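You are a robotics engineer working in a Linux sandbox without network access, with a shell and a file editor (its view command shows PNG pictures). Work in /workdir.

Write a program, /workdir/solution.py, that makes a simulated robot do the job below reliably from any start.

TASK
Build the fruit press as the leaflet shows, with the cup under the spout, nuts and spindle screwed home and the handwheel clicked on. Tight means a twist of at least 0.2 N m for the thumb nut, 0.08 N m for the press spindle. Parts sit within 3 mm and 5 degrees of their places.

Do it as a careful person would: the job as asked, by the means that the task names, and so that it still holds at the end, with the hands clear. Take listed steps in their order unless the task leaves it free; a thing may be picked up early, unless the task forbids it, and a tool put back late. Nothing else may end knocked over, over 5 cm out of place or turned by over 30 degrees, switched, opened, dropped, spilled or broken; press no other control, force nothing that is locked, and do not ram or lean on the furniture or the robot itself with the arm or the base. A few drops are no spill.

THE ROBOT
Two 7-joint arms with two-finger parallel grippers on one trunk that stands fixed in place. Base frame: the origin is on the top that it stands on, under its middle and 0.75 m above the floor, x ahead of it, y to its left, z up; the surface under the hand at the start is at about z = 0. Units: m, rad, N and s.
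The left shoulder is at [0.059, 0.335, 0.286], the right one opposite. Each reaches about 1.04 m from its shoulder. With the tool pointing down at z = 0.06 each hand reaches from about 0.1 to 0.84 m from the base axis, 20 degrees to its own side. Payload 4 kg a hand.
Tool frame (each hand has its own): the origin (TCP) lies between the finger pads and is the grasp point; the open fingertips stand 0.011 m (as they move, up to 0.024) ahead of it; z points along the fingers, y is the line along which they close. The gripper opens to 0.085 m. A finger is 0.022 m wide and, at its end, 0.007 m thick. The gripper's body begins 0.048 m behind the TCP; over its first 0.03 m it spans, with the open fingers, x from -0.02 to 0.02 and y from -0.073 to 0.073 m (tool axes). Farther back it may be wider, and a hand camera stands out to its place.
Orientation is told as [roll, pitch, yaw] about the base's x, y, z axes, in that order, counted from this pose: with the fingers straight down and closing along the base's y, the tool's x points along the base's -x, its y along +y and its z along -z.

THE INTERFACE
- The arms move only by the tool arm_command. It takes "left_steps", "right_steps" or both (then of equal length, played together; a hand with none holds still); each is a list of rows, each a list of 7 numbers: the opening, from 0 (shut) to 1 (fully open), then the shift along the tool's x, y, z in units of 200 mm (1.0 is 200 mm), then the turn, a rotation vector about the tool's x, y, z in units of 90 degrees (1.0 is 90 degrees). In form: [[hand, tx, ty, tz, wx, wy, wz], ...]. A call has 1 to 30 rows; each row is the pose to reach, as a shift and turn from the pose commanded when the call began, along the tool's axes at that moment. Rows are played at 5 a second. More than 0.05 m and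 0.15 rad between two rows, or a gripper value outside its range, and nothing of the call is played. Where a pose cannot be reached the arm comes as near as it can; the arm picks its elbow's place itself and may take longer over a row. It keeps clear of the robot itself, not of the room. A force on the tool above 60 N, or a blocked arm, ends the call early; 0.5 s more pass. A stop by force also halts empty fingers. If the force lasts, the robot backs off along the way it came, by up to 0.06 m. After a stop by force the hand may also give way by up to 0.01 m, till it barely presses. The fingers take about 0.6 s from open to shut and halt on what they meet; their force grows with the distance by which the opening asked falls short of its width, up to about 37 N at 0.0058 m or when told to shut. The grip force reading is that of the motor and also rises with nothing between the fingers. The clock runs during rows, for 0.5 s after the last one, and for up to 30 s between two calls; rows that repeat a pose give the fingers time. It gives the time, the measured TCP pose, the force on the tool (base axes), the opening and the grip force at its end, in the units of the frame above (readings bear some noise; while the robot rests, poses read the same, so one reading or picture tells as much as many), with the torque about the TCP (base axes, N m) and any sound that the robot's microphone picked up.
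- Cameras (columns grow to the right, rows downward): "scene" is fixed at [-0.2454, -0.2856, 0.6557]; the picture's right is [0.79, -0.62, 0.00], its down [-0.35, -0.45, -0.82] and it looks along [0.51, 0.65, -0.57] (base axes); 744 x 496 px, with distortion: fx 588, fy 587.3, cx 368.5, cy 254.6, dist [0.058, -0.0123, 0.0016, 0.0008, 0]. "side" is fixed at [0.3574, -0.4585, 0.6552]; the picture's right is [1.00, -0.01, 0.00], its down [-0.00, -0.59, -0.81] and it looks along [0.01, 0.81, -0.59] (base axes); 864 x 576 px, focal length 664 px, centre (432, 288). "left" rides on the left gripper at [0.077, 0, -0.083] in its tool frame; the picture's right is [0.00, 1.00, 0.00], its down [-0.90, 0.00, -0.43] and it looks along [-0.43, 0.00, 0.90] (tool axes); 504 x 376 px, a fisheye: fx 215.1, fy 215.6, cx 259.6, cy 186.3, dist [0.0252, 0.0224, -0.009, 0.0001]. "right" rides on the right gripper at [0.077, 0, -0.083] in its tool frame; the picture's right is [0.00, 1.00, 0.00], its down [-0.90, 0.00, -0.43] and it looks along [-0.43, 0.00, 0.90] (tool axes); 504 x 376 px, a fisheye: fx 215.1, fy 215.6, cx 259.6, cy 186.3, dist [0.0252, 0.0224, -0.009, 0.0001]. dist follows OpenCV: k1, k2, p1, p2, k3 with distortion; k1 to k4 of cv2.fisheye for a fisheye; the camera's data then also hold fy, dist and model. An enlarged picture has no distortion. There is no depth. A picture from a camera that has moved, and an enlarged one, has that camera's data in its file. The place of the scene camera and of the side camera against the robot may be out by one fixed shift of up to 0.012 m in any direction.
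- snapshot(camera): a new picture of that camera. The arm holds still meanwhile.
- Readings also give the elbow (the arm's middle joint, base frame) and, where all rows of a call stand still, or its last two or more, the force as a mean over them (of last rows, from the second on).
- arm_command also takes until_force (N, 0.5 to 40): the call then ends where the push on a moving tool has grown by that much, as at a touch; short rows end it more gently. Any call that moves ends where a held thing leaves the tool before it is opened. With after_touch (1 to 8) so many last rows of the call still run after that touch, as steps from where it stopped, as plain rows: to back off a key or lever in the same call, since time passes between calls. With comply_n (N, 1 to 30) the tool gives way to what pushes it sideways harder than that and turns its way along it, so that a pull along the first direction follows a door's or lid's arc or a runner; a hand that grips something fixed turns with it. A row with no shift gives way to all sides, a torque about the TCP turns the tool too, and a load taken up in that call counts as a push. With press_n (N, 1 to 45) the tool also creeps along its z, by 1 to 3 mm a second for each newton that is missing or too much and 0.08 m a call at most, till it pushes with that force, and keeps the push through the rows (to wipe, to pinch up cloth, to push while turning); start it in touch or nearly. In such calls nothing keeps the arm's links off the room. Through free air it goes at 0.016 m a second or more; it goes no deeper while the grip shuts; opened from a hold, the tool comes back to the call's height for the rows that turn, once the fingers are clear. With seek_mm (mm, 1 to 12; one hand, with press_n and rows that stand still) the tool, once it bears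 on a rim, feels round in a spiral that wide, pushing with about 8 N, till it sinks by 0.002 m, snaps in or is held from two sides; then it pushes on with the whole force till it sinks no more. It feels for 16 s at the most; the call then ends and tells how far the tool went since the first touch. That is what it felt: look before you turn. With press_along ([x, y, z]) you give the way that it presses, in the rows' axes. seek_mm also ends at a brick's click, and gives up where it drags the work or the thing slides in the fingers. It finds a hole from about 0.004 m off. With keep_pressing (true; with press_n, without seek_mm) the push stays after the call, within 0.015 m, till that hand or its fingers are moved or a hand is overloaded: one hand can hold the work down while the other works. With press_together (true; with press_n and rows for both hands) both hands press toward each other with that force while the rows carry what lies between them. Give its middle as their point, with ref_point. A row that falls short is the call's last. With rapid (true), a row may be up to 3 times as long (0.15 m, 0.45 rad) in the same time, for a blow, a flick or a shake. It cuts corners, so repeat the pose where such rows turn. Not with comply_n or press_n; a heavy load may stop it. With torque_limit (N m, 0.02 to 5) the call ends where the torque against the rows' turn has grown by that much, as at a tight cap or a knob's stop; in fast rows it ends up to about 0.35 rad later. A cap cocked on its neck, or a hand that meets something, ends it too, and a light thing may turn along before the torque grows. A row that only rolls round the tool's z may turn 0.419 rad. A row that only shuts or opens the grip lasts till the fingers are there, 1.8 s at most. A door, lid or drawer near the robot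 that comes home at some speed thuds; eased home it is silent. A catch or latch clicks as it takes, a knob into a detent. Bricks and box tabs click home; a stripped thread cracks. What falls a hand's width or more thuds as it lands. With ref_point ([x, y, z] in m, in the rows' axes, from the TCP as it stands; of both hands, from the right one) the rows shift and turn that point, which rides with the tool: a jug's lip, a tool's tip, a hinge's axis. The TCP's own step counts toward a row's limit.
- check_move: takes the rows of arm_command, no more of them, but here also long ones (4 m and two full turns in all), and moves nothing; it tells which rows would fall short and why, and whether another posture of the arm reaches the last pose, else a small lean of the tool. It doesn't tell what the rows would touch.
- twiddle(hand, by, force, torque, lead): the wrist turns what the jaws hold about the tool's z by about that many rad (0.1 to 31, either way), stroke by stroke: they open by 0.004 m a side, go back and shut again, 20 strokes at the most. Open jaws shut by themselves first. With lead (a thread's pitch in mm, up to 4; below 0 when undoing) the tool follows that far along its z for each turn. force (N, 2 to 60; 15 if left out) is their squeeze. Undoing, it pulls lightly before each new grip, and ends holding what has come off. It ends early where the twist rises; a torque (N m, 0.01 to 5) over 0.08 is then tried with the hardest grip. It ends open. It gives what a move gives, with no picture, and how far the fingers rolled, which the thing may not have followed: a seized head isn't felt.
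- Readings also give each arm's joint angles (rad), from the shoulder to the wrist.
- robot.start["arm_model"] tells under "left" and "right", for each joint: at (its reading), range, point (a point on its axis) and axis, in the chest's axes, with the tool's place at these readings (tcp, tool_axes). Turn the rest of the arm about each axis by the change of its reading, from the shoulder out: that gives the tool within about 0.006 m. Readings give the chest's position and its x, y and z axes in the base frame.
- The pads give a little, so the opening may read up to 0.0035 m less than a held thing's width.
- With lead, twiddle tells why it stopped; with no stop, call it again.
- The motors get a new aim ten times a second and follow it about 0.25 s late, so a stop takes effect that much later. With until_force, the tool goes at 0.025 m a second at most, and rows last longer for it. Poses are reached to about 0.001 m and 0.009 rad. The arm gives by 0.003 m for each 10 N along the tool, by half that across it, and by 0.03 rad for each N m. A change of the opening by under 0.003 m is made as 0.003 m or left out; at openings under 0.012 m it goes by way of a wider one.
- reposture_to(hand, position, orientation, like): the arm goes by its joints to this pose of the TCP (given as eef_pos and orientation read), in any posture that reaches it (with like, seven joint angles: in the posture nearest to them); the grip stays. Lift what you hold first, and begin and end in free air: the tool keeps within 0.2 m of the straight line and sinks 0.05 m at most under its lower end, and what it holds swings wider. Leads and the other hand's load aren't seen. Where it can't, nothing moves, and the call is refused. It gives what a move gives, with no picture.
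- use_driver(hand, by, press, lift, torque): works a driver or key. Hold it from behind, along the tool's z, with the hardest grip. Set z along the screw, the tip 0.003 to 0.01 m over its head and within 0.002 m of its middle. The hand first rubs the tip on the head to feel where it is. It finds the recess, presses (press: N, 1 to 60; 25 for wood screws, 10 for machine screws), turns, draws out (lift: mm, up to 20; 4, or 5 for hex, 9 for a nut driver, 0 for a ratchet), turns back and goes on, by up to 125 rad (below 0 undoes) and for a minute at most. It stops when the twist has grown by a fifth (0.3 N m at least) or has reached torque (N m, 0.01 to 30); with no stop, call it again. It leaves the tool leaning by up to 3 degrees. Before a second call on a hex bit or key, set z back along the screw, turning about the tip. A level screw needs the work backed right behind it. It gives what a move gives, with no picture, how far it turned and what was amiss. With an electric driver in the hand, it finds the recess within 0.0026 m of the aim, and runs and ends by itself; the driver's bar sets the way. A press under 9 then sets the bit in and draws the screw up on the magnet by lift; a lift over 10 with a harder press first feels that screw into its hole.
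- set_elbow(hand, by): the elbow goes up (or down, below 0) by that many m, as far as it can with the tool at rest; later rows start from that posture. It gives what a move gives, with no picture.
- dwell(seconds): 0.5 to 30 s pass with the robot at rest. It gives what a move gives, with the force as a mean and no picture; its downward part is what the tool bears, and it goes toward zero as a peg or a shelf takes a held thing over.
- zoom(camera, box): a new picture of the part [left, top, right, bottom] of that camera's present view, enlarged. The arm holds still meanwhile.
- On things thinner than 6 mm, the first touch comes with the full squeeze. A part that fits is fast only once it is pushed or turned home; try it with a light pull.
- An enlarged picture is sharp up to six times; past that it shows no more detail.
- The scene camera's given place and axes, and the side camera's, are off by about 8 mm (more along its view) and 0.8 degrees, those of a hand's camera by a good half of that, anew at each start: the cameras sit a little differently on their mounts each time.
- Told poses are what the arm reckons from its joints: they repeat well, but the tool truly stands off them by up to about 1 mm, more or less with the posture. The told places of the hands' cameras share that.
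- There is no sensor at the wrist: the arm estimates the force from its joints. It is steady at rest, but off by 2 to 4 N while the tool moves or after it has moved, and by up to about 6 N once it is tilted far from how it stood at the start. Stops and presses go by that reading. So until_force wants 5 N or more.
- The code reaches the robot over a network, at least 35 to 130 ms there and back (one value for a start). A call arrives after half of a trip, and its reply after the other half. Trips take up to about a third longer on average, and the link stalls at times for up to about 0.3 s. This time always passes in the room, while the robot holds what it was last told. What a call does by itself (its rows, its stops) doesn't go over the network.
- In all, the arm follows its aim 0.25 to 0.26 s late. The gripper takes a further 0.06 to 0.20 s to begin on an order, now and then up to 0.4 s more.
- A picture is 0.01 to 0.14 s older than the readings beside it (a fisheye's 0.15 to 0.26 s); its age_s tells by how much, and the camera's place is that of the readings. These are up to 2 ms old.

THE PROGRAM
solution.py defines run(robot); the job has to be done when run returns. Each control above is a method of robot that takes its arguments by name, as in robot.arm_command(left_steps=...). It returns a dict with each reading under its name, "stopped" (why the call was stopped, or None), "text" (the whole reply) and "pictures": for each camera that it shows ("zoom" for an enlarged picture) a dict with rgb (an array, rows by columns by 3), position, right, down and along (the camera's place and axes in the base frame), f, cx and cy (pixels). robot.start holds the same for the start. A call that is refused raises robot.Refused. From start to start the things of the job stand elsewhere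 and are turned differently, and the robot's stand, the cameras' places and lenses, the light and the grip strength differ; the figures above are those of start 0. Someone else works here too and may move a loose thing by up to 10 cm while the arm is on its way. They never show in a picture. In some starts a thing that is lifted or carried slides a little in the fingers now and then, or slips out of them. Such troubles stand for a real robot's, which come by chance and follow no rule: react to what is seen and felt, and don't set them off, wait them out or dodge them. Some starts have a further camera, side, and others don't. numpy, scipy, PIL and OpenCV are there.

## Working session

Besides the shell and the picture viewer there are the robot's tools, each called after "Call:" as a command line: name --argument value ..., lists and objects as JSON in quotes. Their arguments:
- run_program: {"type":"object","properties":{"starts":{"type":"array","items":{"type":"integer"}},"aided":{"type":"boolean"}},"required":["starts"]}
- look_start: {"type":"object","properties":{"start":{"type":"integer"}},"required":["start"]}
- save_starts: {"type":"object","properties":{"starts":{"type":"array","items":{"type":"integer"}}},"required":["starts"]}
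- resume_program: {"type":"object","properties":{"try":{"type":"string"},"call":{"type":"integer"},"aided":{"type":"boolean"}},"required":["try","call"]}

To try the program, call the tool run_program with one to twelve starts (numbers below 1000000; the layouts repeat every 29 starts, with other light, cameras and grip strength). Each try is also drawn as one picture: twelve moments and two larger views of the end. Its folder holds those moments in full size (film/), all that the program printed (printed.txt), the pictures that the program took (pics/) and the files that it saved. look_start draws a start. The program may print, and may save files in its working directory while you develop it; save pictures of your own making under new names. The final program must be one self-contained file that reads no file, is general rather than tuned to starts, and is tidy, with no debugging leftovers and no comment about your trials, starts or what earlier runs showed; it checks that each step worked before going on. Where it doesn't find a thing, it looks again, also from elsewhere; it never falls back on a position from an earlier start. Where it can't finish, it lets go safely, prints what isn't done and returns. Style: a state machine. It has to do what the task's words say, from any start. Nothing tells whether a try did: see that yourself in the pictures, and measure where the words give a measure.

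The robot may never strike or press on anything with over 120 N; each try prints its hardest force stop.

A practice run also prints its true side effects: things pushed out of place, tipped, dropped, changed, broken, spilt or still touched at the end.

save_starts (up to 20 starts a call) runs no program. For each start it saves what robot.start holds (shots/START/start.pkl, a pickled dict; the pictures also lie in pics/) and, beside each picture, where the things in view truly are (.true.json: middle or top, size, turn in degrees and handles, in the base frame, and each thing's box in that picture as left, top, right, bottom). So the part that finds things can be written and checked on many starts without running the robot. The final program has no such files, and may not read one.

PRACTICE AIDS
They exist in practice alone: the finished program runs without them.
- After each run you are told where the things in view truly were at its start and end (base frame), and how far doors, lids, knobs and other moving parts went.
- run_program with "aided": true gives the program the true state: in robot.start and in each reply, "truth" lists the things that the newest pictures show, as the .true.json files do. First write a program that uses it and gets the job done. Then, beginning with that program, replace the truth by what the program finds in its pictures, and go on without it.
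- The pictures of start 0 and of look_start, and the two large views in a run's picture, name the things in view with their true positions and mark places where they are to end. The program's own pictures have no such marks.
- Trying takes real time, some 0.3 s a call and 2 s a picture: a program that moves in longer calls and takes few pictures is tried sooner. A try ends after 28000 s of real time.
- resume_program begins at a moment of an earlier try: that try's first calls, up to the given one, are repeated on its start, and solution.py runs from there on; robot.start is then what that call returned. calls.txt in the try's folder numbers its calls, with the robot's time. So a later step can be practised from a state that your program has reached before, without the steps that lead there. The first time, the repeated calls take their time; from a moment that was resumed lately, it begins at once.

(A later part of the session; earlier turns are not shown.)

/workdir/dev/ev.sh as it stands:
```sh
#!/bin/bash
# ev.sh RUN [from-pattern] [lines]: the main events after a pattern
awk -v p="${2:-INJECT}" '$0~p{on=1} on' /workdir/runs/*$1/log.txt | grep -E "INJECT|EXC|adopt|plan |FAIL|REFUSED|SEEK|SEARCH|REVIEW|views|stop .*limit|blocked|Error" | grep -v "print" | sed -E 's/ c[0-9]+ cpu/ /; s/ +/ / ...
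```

Call:
run_program --starts '[38,62,95,99,101,106]' --aided true

```text
start 38: the program ran to its end; ended at 966 s after 540 calls; force stops 0; side effects: none; picture: runs/040_start38/film.png
truly, at the start (base frame, m): press stand middle [0.353, -0.045, 0.101], turned -80.0 degrees; juice cup middle [0.352, 0.388, 0.02], turned -101.0 degrees; juice pan middle [0.326, 0.186, 0.012], turned -89.0 degrees; oak stave middle [0.154, -0.23, 0.047], turned -78.0 degrees; oak stave middle [0.168, -0.3, 0.047], turned -78.0 degrees; oak stave middle [0.193, -0.221, 0.047], turned -78.0 degrees; oak stave middle [0.207, -0.292, 0.047], turned -78.0 degrees; oak stave middle [0.232, -0.213, 0.047], turned -78.0 degrees; oak stave middle [0.247, -0.284, 0.047], turned -78.0 degrees; basket hoop middle [0.083, 0.176, 0.008], turned -127.0 degrees; press plunger middle [0.38, -0.21, 0.039], turned -90.0 degrees; press yoke middle [0.178, -0.019, 0.01], turned -84.0 degrees; thumb nut middle [0.166, 0.285, 0.008], turned -127.0 degrees; thumb nut middle [0.104, 0.061, 0.008], turned -172.0 degrees; press spindle middle [0.414, -0.325, 0.014], turned -107.0 degrees; handwheel middle [0.593, -0.298, 0.009], turned 134.0 degrees
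truly, at the end (base frame, m): press stand middle [0.353, -0.045, 0.101], turned -80.0 degrees; juice cup middle [0.288, -0.055, 0.033], turned -106.0 degrees; juice pan middle [0.37, -0.042, 0.072], turned -80.0 degrees; oak stave middle [0.414, -0.014, 0.099], turned -49.0 degrees; oak stave middle [0.345, -0.026, 0.099], turned -110.0 degrees; oak stave middle [0.375, -0.001, 0.099], turned -170.0 degrees; oak stave middle [0.353, -0.066, 0.099], turned -49.0 degrees; oak stave middle [0.39, -0.079, 0.099], turned -170.0 degrees; oak stave middle [0.421, -0.054, 0.099], turned -110.0 degrees; basket hoop middle [0.382, -0.039, 0.129], turned -139.0 degrees; press plunger middle [0.38, -0.21, 0.039], turned -90.0 degrees; press yoke middle [0.178, -0.019, 0.01], turned -84.0 degrees; thumb nut middle [0.166, 0.285, 0.008], turned -127.0 degrees; thumb nut middle [0.104, 0.061, 0.008], turned -172.0 degrees; press spindle middle [0.414, -0.325, 0.014], turned -107.0 degrees; handwheel middle [0.593, -0.298, 0.009], turned 134.0 degrees
ABORT
Not done: plunger, yoke, thumb nut 1, thumb nut 2, spindle, handwheel

start 62: the program ran to its end; ended at 970 s after 542 calls; force stops 0; side effects: none; picture: runs/040_start62/film.png
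truly, at the start (base frame, m): press stand middle [0.391, 0.013, 0.101], turned -83.0 degrees; juice cup middle [0.327, 0.268, 0.02], turned 90.0 degrees; juice pan middle [0.483, 0.351, 0.012], turned -37.0 degrees; oak stave middle [0.286, -0.213, 0.047], turned -93.0 degrees; oak stave middle [0.282, -0.285, 0.047], turned -93.0 degrees; oak stave middle [0.326, -0.215, 0.047], turned -93.0 degrees; oak stave middle [0.322, -0.287, 0.047], turned -93.0 degrees; oak stave middle [0.366, -0.217, 0.047], turned -93.0 degrees; oak stave middle [0.362, -0.289, 0.047], turned -93.0 degrees; basket hoop middle [0.196, 0.203, 0.008], turned -15.0 degrees; press plunger middle [0.112, 0.027, 0.039], turned 61.0 degrees; press yoke middle [0.232, 0.013, 0.01], turned -92.0 degrees; thumb nut middle [0.143, -0.062, 0.008], turned 151.0 degrees; thumb nut middle [0.168, -0.293, 0.008], turned 32.0 degrees; press spindle middle [0.459, -0.194, 0.014], turned -84.0 degrees; handwheel middle [0.558, -0.271, 0.009], turned -46.0 degrees
truly, at the end (base frame, m): press stand middle [0.391, 0.013, 0.101], turned -83.0 degrees; juice cup middle [0.326, 0.006, 0.033], turned 52.0 degrees; juice pan middle [0.409, 0.015, 0.072], turned -84.0 degrees; oak stave middle [0.459, 0.0, 0.099], turned -114.0 degrees; oak stave middle [0.385, 0.032, 0.099], turned -114.0 degrees; oak stave middle [0.418, 0.056, 0.099], turned 6.0 degrees; oak stave middle [0.389, -0.007, 0.099], turned -54.0 degrees; oak stave middle [0.426, -0.024, 0.099], turned -173.0 degrees; oak stave middle [0.454, 0.039, 0.099], turned -54.0 degrees; basket hoop middle [0.422, 0.016, 0.129], turned 156.0 degrees; press plunger middle [0.112, 0.027, 0.039], turned 61.0 degrees; press yoke middle [0.232, 0.013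, 0.01], turned -92.0 degrees; thumb nut middle [0.143, -0.062, 0.008], turned 151.0 degrees; thumb nut middle [0.168, -0.293, 0.008], turned 32.0 degrees; press spindle middle [0.459, -0.194, 0.014], turned -84.0 degrees; handwheel middle [0.558, -0.271, 0.009], turned -46.0 degrees
ABORT
Not done: plunger, yoke, thumb nut 1, thumb nut 2, spindle, handwheel

start 95: the program ran to its end; ended at 1016 s after 549 calls; force stops 0; side effects: none; picture: runs/040_start95/film.png
truly, at the start (base frame, m): press stand middle [0.394, 0.22, 0.101], turned -93.0 degrees; juice cup middle [0.107, 0.473, 0.02], turned -171.0 degrees; juice pan middle [0.4, 0.428, 0.012], turned 9.0 degrees; oak stave middle [0.255, 0.004, 0.047], turned -97.0 degrees; oak stave middle [0.247, -0.068, 0.047], turned -97.0 degrees; oak stave middle [0.295, -0.001, 0.047], turned -97.0 degrees; oak stave middle [0.286, -0.072, 0.047], turned -97.0 degrees; oak stave middle [0.335, -0.005, 0.047], turned -97.0 degrees; oak stave middle [0.326, -0.077, 0.047], turned -97.0 degrees; basket hoop middle [0.408, 0.603, 0.008], turned 80.0 degrees; press plunger middle [0.426, 0.025, 0.039], turned -81.0 degrees; press yoke middle [0.111, 0.173, 0.01], turned -97.0 degrees; thumb nut middle [0.227, 0.156, 0.008], turned 4.0 degrees; thumb nut middle [0.247, 0.425, 0.008], turned -171.0 degrees; press spindle middle [0.482, -0.157, 0.014], turned 172.0 degrees; handwheel middle [0.562, -0.083, 0.009], turned -70.0 degrees
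truly, at the end (base frame, m): press stand middle [0.394, 0.22, 0.101], turned -93.0 degrees; juice cup middle [0.329, 0.224, 0.033], turned 61.0 degrees; juice pan middle [0.411, 0.218, 0.072], turned -93.0 degrees; oak stave middle [0.457, 0.196, 0.099], turned -123.0 degrees; oak stave middle [0.39, 0.239, 0.099], turned -123.0 degrees; oak stave middle [0.425, 0.257, 0.099], turned 177.0 degrees; oak stave middle [0.388, 0.199, 0.099], turned -63.0 degrees; oak stave middle [0.422, 0.178, 0.099], turned -3.0 degrees; oak stave middle [0.459, 0.236, 0.099], turned -63.0 degrees; basket hoop middle [0.424, 0.217, 0.129], turned 147.0 degrees; press plunger middle [0.426, 0.025, 0.039], turned -81.0 degrees; press yoke middle [0.111, 0.173, 0.01], turned -97.0 degrees; thumb nut middle [0.227, 0.156, 0.008], turned 4.0 degrees; thumb nut middle [0.247, 0.425, 0.008], turned -171.0 degrees; press spindle middle [0.482, -0.157, 0.014], turned 172.0 degrees; handwheel middle [0.562, -0.083, 0.009], turned -70.0 degrees
ABORT
Not done: plunger, yoke, thumb nut 1, thumb nut 2, spindle, handwheel

start 99: the program ran to its end; ended at 1972 s after 1033 calls; force stops 0; side effects: none; picture: runs/040_start99/film.png
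truly, at the start (base frame, m): press stand middle [0.34, 0.014, 0.101], turned -4.0 degrees; juice cup middle [0.143, 0.099, 0.02], turned 91.0 degrees; juice pan middle [0.407, 0.209, 0.012], turned -85.0 degrees; oak stave middle [0.215, -0.16, 0.047], turned -94.0 degrees; oak stave middle [0.21, -0.232, 0.047], turned -94.0 degrees; oak stave middle [0.255, -0.163, 0.047], turned -94.0 degrees; oak stave middle [0.25, -0.235, 0.047], turned -94.0 degrees; oak stave middle [0.295, -0.165, 0.047], turned -94.0 degrees; oak stave middle [0.29, -0.237, 0.047], turned -94.0 degrees; basket hoop middle [0.2, 0.252, 0.008], turned -177.0 degrees; press plunger middle [0.424, -0.172, 0.039], turned -170.0 degrees; press yoke middle [0.12, -0.065, 0.01], turned -102.0 degrees; thumb nut middle [0.282, 0.376, 0.008], turned -44.0 degrees; thumb nut middle [0.352, -0.323, 0.008], turned -173.0 degrees; press spindle middle [0.237, -0.311, 0.014], turned -175.0 degrees; handwheel middle [0.567, -0.36, 0.009], turned -120.0 degrees
truly, at the end (base frame, m): press stand middle [0.34, 0.014, 0.101], turned -4.0 degrees; juice cup middle [0.335, -0.052, 0.033], turned 102.0 degrees; juice pan middle [0.341, 0.032, 0.072], turned -4.0 degrees; oak stave middle [0.363, 0.077, 0.099], turned -33.0 degrees; oak stave middle [0.319, 0.012, 0.099], turned -33.0 degrees; oak stave middle [0.381, 0.042, 0.099], turned -93.0 degrees; oak stave middle [0.359, 0.009, 0.099], turned 26.0 degrees; oak stave middle [0.302, 0.047, 0.099], turned 86.0 degrees; oak stave middle [0.323, 0.08, 0.099], turned 26.0 degrees; basket hoop middle [0.272, 0.239, 0.048], turned -46.0 degrees; press plunger middle [0.424, -0.172, 0.039], turned -170.0 degrees; press yoke middle [0.12, -0.065, 0.01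], turned -102.0 degrees; thumb nut middle [0.282, 0.376, 0.008], turned -44.0 degrees; thumb nut middle [0.352, -0.323, 0.008], turned -173.0 degrees; press spindle middle [0.237, -0.311, 0.014], turned -175.0 degrees; handwheel middle [0.567, -0.36, 0.009], turned -120.0 degrees
ABORT
Not done: hoop, plunger, yoke, thumb nut 1, thumb nut 2, spindle, handwheel

start 101: the program ran to its end; ended at 911 s after 533 calls; force stops 0; side effects: none; picture: runs/040_start101/film.png
truly, at the start (base frame, m): press stand middle [0.374, 0.069, 0.101], turned -80.0 degrees; juice cup middle [0.34, 0.445, 0.02], turned -148.0 degrees; juice pan middle [0.412, 0.285, 0.012], turned -94.0 degrees; oak stave middle [0.269, -0.166, 0.047], turned -81.0 degrees; oak stave middle [0.28, -0.237, 0.047], turned -81.0 degrees; oak stave middle [0.309, -0.16, 0.047], turned -81.0 degrees; oak stave middle [0.32, -0.231, 0.047], turned -81.0 degrees; oak stave middle [0.348, -0.154, 0.047], turned -81.0 degrees; oak stave middle [0.359, -0.225, 0.047], turned -81.0 degrees; basket hoop middle [0.235, 0.345, 0.008], turned 173.0 degrees; press plunger middle [0.5, -0.31, 0.039], turned -70.0 degrees; press yoke middle [0.151, 0.111, 0.01], turned 116.0 degrees; thumb nut middle [0.28, 0.234, 0.008], turned 36.0 degrees; thumb nut middle [0.2, -0.268, 0.008], turned 152.0 degrees; press spindle middle [0.137, -0.042, 0.014], turned -127.0 degrees; handwheel middle [0.443, -0.112, 0.009], turned -168.0 degrees
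truly, at the end (base frame, m): press stand middle [0.374, 0.069, 0.101], turned -80.0 degrees; juice cup middle [0.31, 0.058, 0.033], turned -176.0 degrees; juice pan middle [0.391, 0.071, 0.072], turned -81.0 degrees; oak stave middle [0.442, 0.059, 0.099], turned -111.0 degrees; oak stave middle [0.367, 0.088, 0.099], turned -110.0 degrees; oak stave middle [0.397, 0.113, 0.099], turned 9.0 degrees; oak stave middle [0.373, 0.048, 0.099], turned -51.0 degrees; oak stave middle [0.41, 0.034, 0.099], turned 9.0 degrees; oak stave middle [0.434, 0.098, 0.099], turned -51.0 degrees; basket hoop middle [0.404, 0.073, 0.129], turned -80.0 degrees; press plunger middle [0.5, -0.31, 0.039], turned -70.0 degrees; press yoke middle [0.151, 0.111, 0.01], turned 116.0 degrees; thumb nut middle [0.28, 0.234, 0.008], turned 36.0 degrees; thumb nut middle [0.2, -0.268, 0.008], turned 152.0 degrees; press spindle middle [0.137, -0.042, 0.014], turned -127.0 degrees; handwheel middle [0.443, -0.112, 0.009], turned -168.0 degrees
ABORT
Not done: plunger, yoke, thumb nut 1, thumb nut 2, spindle, handwheel

start 106: the program ran to its end; ended at 879 s after 529 calls; force stops 0; side effects: none; picture: runs/040_start106/film.png
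truly, at the start (base frame, m): press stand middle [0.337, 0.261, 0.101], turned -106.0 degrees; juice cup middle [0.234, 0.578, 0.02], turned -49.0 degrees; juice pan middle [0.372, 0.47, 0.012], turned -90.0 degrees; oak stave middle [0.229, 0.09, 0.047], turned -91.0 degrees; oak stave middle [0.228, 0.018, 0.047], turned -91.0 degrees; oak stave middle [0.269, 0.089, 0.047], turned -91.0 degrees; oak stave middle [0.268, 0.017, 0.047], turned -91.0 degrees; oak stave middle [0.309, 0.088, 0.047], turned -91.0 degrees; oak stave middle [0.308, 0.016, 0.047], turned -91.0 degrees; basket hoop middle [0.111, 0.548, 0.008], turned 71.0 degrees; press plunger middle [0.46, -0.108, 0.039], turned -86.0 degrees; press yoke middle [0.161, 0.292, 0.01], turned 91.0 degrees; thumb nut middle [0.044, 0.23, 0.008], turned 33.0 degrees; thumb nut middle [0.072, 0.16, 0.008], turned -175.0 degrees; press spindle middle [0.273, -0.073, 0.014], turned -177.0 degrees; handwheel middle [0.432, 0.059, 0.009], turned -78.0 degrees
truly, at the end (base frame, m): press stand middle [0.337, 0.261, 0.101], turned -106.0 degrees; juice cup middle [0.273, 0.279, 0.033], turned -124.0 degrees; juice pan middle [0.354, 0.257, 0.072], turned -105.0 degrees; oak stave middle [0.394, 0.226, 0.099], turned -135.0 degrees; oak stave middle [0.338, 0.282, 0.099], turned 45.0 degrees; oak stave middle [0.377, 0.293, 0.099], turned -14.0 degrees; oak stave middle [0.328, 0.243, 0.099], turned -75.0 degrees; oak stave middle [0.356, 0.215, 0.099], turned -15.0 degrees; oak stave middle [0.404, 0.264, 0.099], turned -75.0 degrees; basket hoop middle [0.366, 0.254, 0.129], turned -105.0 degrees; press plunger middle [0.46, -0.108, 0.039], turned -86.0 degrees; press yoke middle [0.161, 0.292, 0.01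], turned 91.0 degrees; thumb nut middle [0.044, 0.23, 0.008], turned 33.0 degrees; thumb nut middle [0.072, 0.16, 0.008], turned -175.0 degrees; press spindle middle [0.273, -0.073, 0.014], turned -177.0 degrees; handwheel middle [0.432, 0.059, 0.009], turned -78.0 degrees
ABORT
Not done: plunger, yoke, thumb nut 1, thumb nut 2, spindle, handwheel
```

```bash
cd /workdir; df -h . | tail -1; ls runs | tail -8; bash dev/ev.sh 040_start99 INJECT 70 200
```

```text
/dev/vda        252G  6.5G   75G   8% /
039_start95
039_start99
040_start101
040_start106
040_start38
040_start62
040_start95
040_start99
[277 110] INJECT hoop flipped
[277 110] plan cup cup right cost 0 w 42 lean 0 0 [ 143 99 0 0 0 -105 ] [335 -52 14 0 0 -93]
[334 113] plan pan pan left cost 1 w 3 lean 12 12 [ 419 209 0 0 0 -174] [341 43 60 0 0 -93]
[371 115] EXC Slipped the part slipped out of the fingers
[372 115] REVIEW pan left [407 208 25 ]
[390 116] views [68, 69, 70]
[390 119] adopt True pan 0.97 [ 419 210 -1 0 0 -174] next ['0.91', '0.82']
[390 120] plan pan pan right cost 2 w 3 lean 0 0 [ 419 210 -1 0 0 -174] [341 43 60 0 0 -93]
[454 123] plan stave_1 stave right cost 3 w 36 lean 0 0 [ 294 -165 11 0 0 86] [381 41 64 0 0 86 ]
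[505 126] plan stave_2 stave left cost 3 w 36 lean 0 0 [ 254 -163 11 0 0 86] [302 45 64 0 0 86]
[560 128] REVIEW stave 2 left [305 45 90 ]
[586 129] views [96, 97, 98]
[586 131] plan stave_2 stave right cost 4 w 36 lean 7 0 [301 45 62 -7 -0 -94] [302 46 64 0 0 86]
[623 132] EXC Slipped the part slipped out of the fingers
[625 132] REVIEW stave 2 right [305 41 90 ]
[652 133] views [101, 102, 103]
[652 134] v103 many stave FAIL 0.25 (0.25 0.31 of 4) -> [378 41 63 3 0 87]
[652 135] v103 many pan FAIL 0.44 (0.44 0.53 of 5) -> [342 43 61 4 -1 -93]
[652 153] adopt True stave 0.92 [364 64 66 13 0 118] next ['0.85', '0.84']
[652 172] adopt True stave 0.85 [ 308 20 95 70 51 -176] next ['0.84', '0.84']
[652 230] plan stave_1 stave left cost 44 w 8 lean 44 48 [308 20 95 -70 -51 3] [381 40 64 0 0 -93]
[714 231] EXC Setback the hand has no room where it is to go
[732 232] REVIEW stave 1 left [294 84 90 ]
[754 234] views [110, 111, 112]
[754 237] v112 many pan FAIL 0.44 (0.44 0.58 of 6) -> [342 43 60 2 1 -94]
[754 237] plan stave_1 stave right cost 7 w 36 lean 10 24 [364 64 66 13 0 118] [381 40 64 0 0 86]
[794 239] v116 base pan FAIL 0.29 -> [343 42 60 0 0 -94]
[794 239] EXC Setback the pan is not where it was
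[812 240] REVIEW stave 1 right [375 40 90 ]
[839 241] views [120, 121, 122]
[839 244] v122 many pan FAIL 0.45 (0.45 0.55 of 8) -> [341 44 61 1 1 -93]
[839 244] plan stave_1 stave left cost 3 w 36 lean 0 0 [435 190 0 0 0 150] [381 40 64 0 0 86]
[928 247] SEEK
[931 248] REVIEW stave 1 left [369 62 90 ]
[958 249] views [134, 135, 136]
[958 252] v136 many pan FAIL 0.50 (0.50 0.85 of 10) -> [330 45 59 0 -1 -69]
[958 252] plan stave_1 stave right cost 3 w 8 lean 13 0 [362 58 63 -12 -1 -63] [367 60 64 0 0 -69]
[990 253] REVIEW stave 1 right [370 63 90 ]
[1015 255] views [140, 141, 142]
[1015 256] plan stave_1 stave right cost 1 w 8 lean 2 0 [371 63 64 1 -0 -54] [367 60 64 0 0 -69]
[1033 257] v144 measure stave FAIL 0.49 (0.49 0.12 of 6) -> [369 62 64 1 -0 -48]
[1033 257] EXC Setback the stave is not where it seemed to be
[1035 257] REVIEW stave 1 right [368 62 90 ]
[1060 259] views [145, 146, 147]
[1060 260] v147 many stave FAIL 0.54 (0.54 0.85 of 5) -> [367 62 64 -0 -1 -56]
[1060 278] adopt True stave 0.83 [366 61 73 7 1 111] next ['0.78', '0.78']
[1060 278] plan stave_1 stave left cost 4 w 36 lean 5 12 [366 61 73 7 1 111] [367 60 64 0 0 110]
[1102 280] plan stave_1 stave left cost 6 w 8 lean 8 0 [367 61 73 7 1 121] [367 60 64 0 0 110]
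[1110 281] plan stave_1 stave left cost 4 w 36 lean 5 12 [367 59 73 7 1 112] [367 60 64 0 0 110]
[1161 285] REVIEW stave 1 left [371 62 90 ]
[1186 286] views [160, 161, 162]
[1186 287] plan stave_1 stave left cost 6 w 36 lean 10 24 [364 55 66 15 5 111] [366 61 64 0 0 110]
[1234 289] REVIEW stave 1 left [377 67 90 ]
[1263 290] views [171, 172, 173]
[1263 291] plan stave_1 stave left cost 4 w 36 lean 6 12 [373 65 64 6 0 111] [367 60 64 0 0 110]
[1302 293] v178 base pan FAIL 0.36 (0.36 0.51 of 2) -> [329 47 60 0 0 -68]
[1302 293] EXC Setback the pan is not where it was
[1314 295] v181 measure stave FAIL 0.00 (0.00 0.00 of 6) -> [439 179 0 0 0 120 ]
[1314 295] EXC Setback the stave is not where it seemed to be
[1316 295] REVIEW stave 1 left [364 59 90 ]
[1343 296] views [182, 183, 184]
[1343 297] v184 many pan FAIL 0.02 (0.02 0.03 of 4) -> [332 46 58 4 1 -69 ]
[1343 297] v184 many stave FAIL 0.01 (0.01 0.01 of 4) -> [441 180 -0 2 -0 119]
[1343 328] adopt True pan 0.93 [403 163 5 -5 -4 -47] next ['0.78', '0.78']
[1343 344] adopt True stave 0.92 [426 265 1 89 -0 77 ] next ['0.81', '0.81']
[1343 344] REVIEW stave 1 left [439 179 25 ]
[1401 345] views [185, 186, 187]
[1401 348] plan pan pan left cost 6 w 3 lean 17 24 [403 163 5 -5 -4 -47] [341 43 60 0 0 -94 ]
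[1459 351] plan stave_1 stave left cost 19 w 8 lean 42 48 [331 196 17 92 -90 132] [380 42 64 0 0 -93]
[1517 359] plan stave_2 stave right cost 28 w 36 lean 30 60 RELAY [ 494 249 1 90 0 -103 ] [ 424 291 0 0 0 -150 ]
```

```bash
cd /workdir; cat x5.py; wc -l src/*.py; cat build.py
```

```text
# ---- development: quiet prints, and parts let go on purpose during the swing to practise the recovery
DROP, MOST, DROP_SPAN, DROP_KINDS = 1.0, 1, (0.55, 0.85), 'hoop'
RNG = np.random.default_rng()
_print = print
def print(*a): say('  print', *a); (_print(*a) if 'ot done' in a[0] or 'built' in a[0] or 'Traceback' in a[0] or 'Error' in a[0] else None)
_travel = Builder.travel
def travel(s, joints):
    hand = s.hand
    if hand.held_width and LOG.setdefault('drops', 0) < MOST and s.part.kind.name in DROP_KINDS and RNG.random() < DROP * (0.4 if s.part.kind is STAVE else 1):
        route = next(s.space().routes(hand.side, hand.joints, joints, s.skin()), None)
        if route:
            LOG['drops'] += 1; s.parked.discard(hand.side)
            if route[0]: hand.move(raised(hand.aim, route[0]), settle=0)
            path = [hand.joints, *route[1]]; lengths = np.r_[0, np.cumsum([norm(forward(hand.side, a)[2][:3, 3] - forward(hand.side, b)[2][:3, 3]) + 1 for a, b in zip(path, path[1:])])]
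            share = RNG.uniform(*DROP_SPAN); at = share * lengths[-1]
            for a, b, l0, l1 in zip(path, path[1:], lengths, lengths[1:]):
                if l0 < at:
                    end = a + (b - a) * min((at - l0) / (l1 - l0), 1); pieces = int((abs(end - a) / 0.9).max()) + 1
                    for k in range(1, pieces + 1): hand.swing(a + (end - a) * k / pieces)
            say('  INJECT', s.part.kind.name, '%.2f' % share, show(hand.tool @ s.hold))
            for o in (min(hand.gap + 22, 85), 0): r = s.robot.arm_command(**{f'{hand.side}_steps': [[o / 85, 0, 0, 0, 0, 0, 0]] * 4})
            hand.read(r); raise Slipped('injected')
    return _travel(s, joints)
Builder.travel = travel
_choose = Builder.choose
def choose(s):
    if s.steps[8].done or s.setbacks > 7 or LOG['t'] > 2900 or time.process_time() > 1100: say('  ABORT'); _print('ABORT'); return State.FINISH
    if LOG.setdefault('flip', RNG.random() < 0.65) and not s.doubts and not s.table.lost:
        LOG['drops'] = 9; h = s.table.all(HOOP)[0]; s.step = s.steps[0]
        if h.pose[2, 2] < -0.9:
            LOG['flip'] = False; h.pose = h.pose @ HOOP.lookalikes[0]; say('  INJECT hoop flipped')
        else:
            t = s.setbacks < 2 and Planner(s.table, h).best(LOG.setdefault('home', h.pose @ HOOP.lookalikes[0]))
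            if t:
                s.transfer = replace(t, final=False); s.part, h.pose = h, t.source
                return State.APPROACH
            LOG['flip'] = False; LOG['drops'] = 0
    return _choose(s)
Builder.choose = choose
   104 src/a_geometry.py
   263 src/b_shapes.py
   274 src/c_vision.py
   172 src/d_arms.py
   137 src/e_space.py
   175 src/f_parts.py
   306 src/g_search.py
   156 src/h_plan.py
   516 src/i_builder.py
  2103 total
import glob,sys
src=''.join(open(f).read() for f in sorted(glob.glob('/workdir/src/*.py')))
open('/workdir/core.py','w').write(src)
extra=''.join('\n'+open(f).read() for f in sys.argv[1:])
open('/workdir/solution.py','w').write(src.rstrip('\n')+'\n'+extra)
print(len(src.splitlines()),'lines')
```

```bash
cd /workdir; bash dev/ev.sh 040_start99 INJECT 170 200 | tail -n +71; ls runs/040_start99 runs/040_start99/film
```

```text
[1582 361] plan stave_2 stave left cost 3 w 36 lean 0 0 [425 290 -0 0 0 30] [301 47 64 0 0 86]
[1639 364] plan stave_3 stave left cost 0 w 8 lean 0 0 [ 214 -160 11 0 0 86] [363 77 64 0 0 146]
[1688 367] plan stave_4 stave left cost 0 w 8 lean 0 0 [ 289 -237 11 0 0 86] [ 324 79 64 0 0 -153]
[1733 369] plan stave_5 stave left cost 0 w 8 lean 0 0 [ 250 -235 11 0 0 86] [ 359 9 64 0 0 -153]
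[1782 371] plan stave_6 stave left cost 0 w 8 lean 0 0 [ 210 -232 12 0 0 86] [320 11 64 0 0 146]
[1828 374] REVIEW stave 6 left [339 15 90 ]
[1855 375] views [251, 252, 253]
[1855 378] plan hoop hoop right cost 8 w 12 lean 0 0 [ 201 253 0 0 0 -147] [341 44 121 0 0 86]
[1868 417] plan hoop hoop left cost 54 w 3 lean 48 50 RELAY [ 201 252 15 -180 0 92] [277 244 48 90 60 -45 ]
[1944 424] plan hoop hoop right cost 26 w 12 lean 59 36 [277 244 48 90 0 -45] [341 44 121 0 0 26]
[1964 425] v260 measure hoop FAIL 0.47 (0.47 0.48 of 7) -> [278 244 48 90 0 -45]
[1964 425] EXC Setback the hoop is not where it seemed to be
runs/040_start99:
calls.txt
film
film.png
log.txt
pics
printed.txt
solution.py
table47.pkl
v048.jpg
v049.jpg
v050.jpg
v051.jpg
v052.jpg
v053.jpg
v054.jpg
v055.jpg
v056.jpg
v057.jpg
v058.jpg
v059.jpg
v060.jpg
v061.jpg
v062.jpg
v063.jpg
v064.jpg
v065.jpg
v066.jpg
v067.jpg
v071.jpg
v072.jpg
v073.jpg
v074.jpg
v075.jpg
v076.jpg
v077.jpg
v078.jpg
v079.jpg
v080.jpg
v081.jpg
v082.jpg
v083.jpg
v084.jpg
v085.jpg
v086.jpg
v087.jpg
v088.jpg
v089.jpg
v090.jpg
v091.jpg
v092.jpg
v093.jpg
v094.jpg
v095.jpg
v099.jpg
v100.jpg
v104.jpg
v105.jpg
v106.jpg
v107.jpg
v108.jpg
v109.jpg
v113.jpg
v114.jpg
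v115.jpg
v116.jpg
v117.jpg
v118.jpg
v119.jpg
v123.jpg
v124.jpg
v125.jpg
v126.jpg
v127.jpg
v128.jpg
v129.jpg
v130.jpg
v131.jpg
v132.jpg
v133.jpg
v137.jpg
v138.jpg
v139.jpg
v143.jpg
v144.jpg
v148.jpg
v149.jpg
v150.jpg
v151.jpg
v152.jpg
v153.jpg
v154.jpg
v155.jpg
v156.jpg
v157.jpg
v158.jpg
v159.jpg
v163.jpg
v164.jpg
v165.jpg
v166.jpg
v167.jpg
v168.jpg
v169.jpg
v170.jpg
v174.jpg
v175.jpg
v176.jpg
v177.jpg
v178.jpg
v179.jpg
v180.jpg
v181.jpg
v188.jpg
v189.jpg
v190.jpg
v191.jpg
v192.jpg
v193.jpg
v194.jpg
v195.jpg
v196.jpg
v197.jpg
v198.jpg
v199.jpg
v200.jpg
v201.jpg
v202.jpg
v203.jpg
v204.jpg
v205.jpg
v206.jpg
v207.jpg
v208.jpg
v209.jpg
v210.jpg
v211.jpg
v212.jpg
v213.jpg
v214.jpg
v215.jpg
v216.jpg
v217.jpg
v218.jpg
v219.jpg
v220.jpg
v221.jpg
v222.jpg
v223.jpg
v224.jpg
v225.jpg
v226.jpg
v227.jpg
v228.jpg
v229.jpg
v230.jpg
v231.jpg
v232.jpg
v233.jpg
v234.jpg
v235.jpg
v236.jpg
v237.jpg
v238.jpg
v239.jpg
v240.jpg
v241.jpg
v242.jpg
v243.jpg
v244.jpg
v245.jpg
v246.jpg
v247.jpg
v248.jpg
v249.jpg
v250.jpg
v254.jpg
v255.jpg
v256.jpg
v257.jpg
v258.jpg
v259.jpg
v260.jpg
views.pkl

runs/040_start99/film:
00_0s.png
01_41s.png
02_118s.png
03_199s.png
04_303s.png
05_467s.png
06_644s.png
07_1002s.png
08_1179s.png
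09_1380s.png
10_1705s.png
11_1972s.png
```

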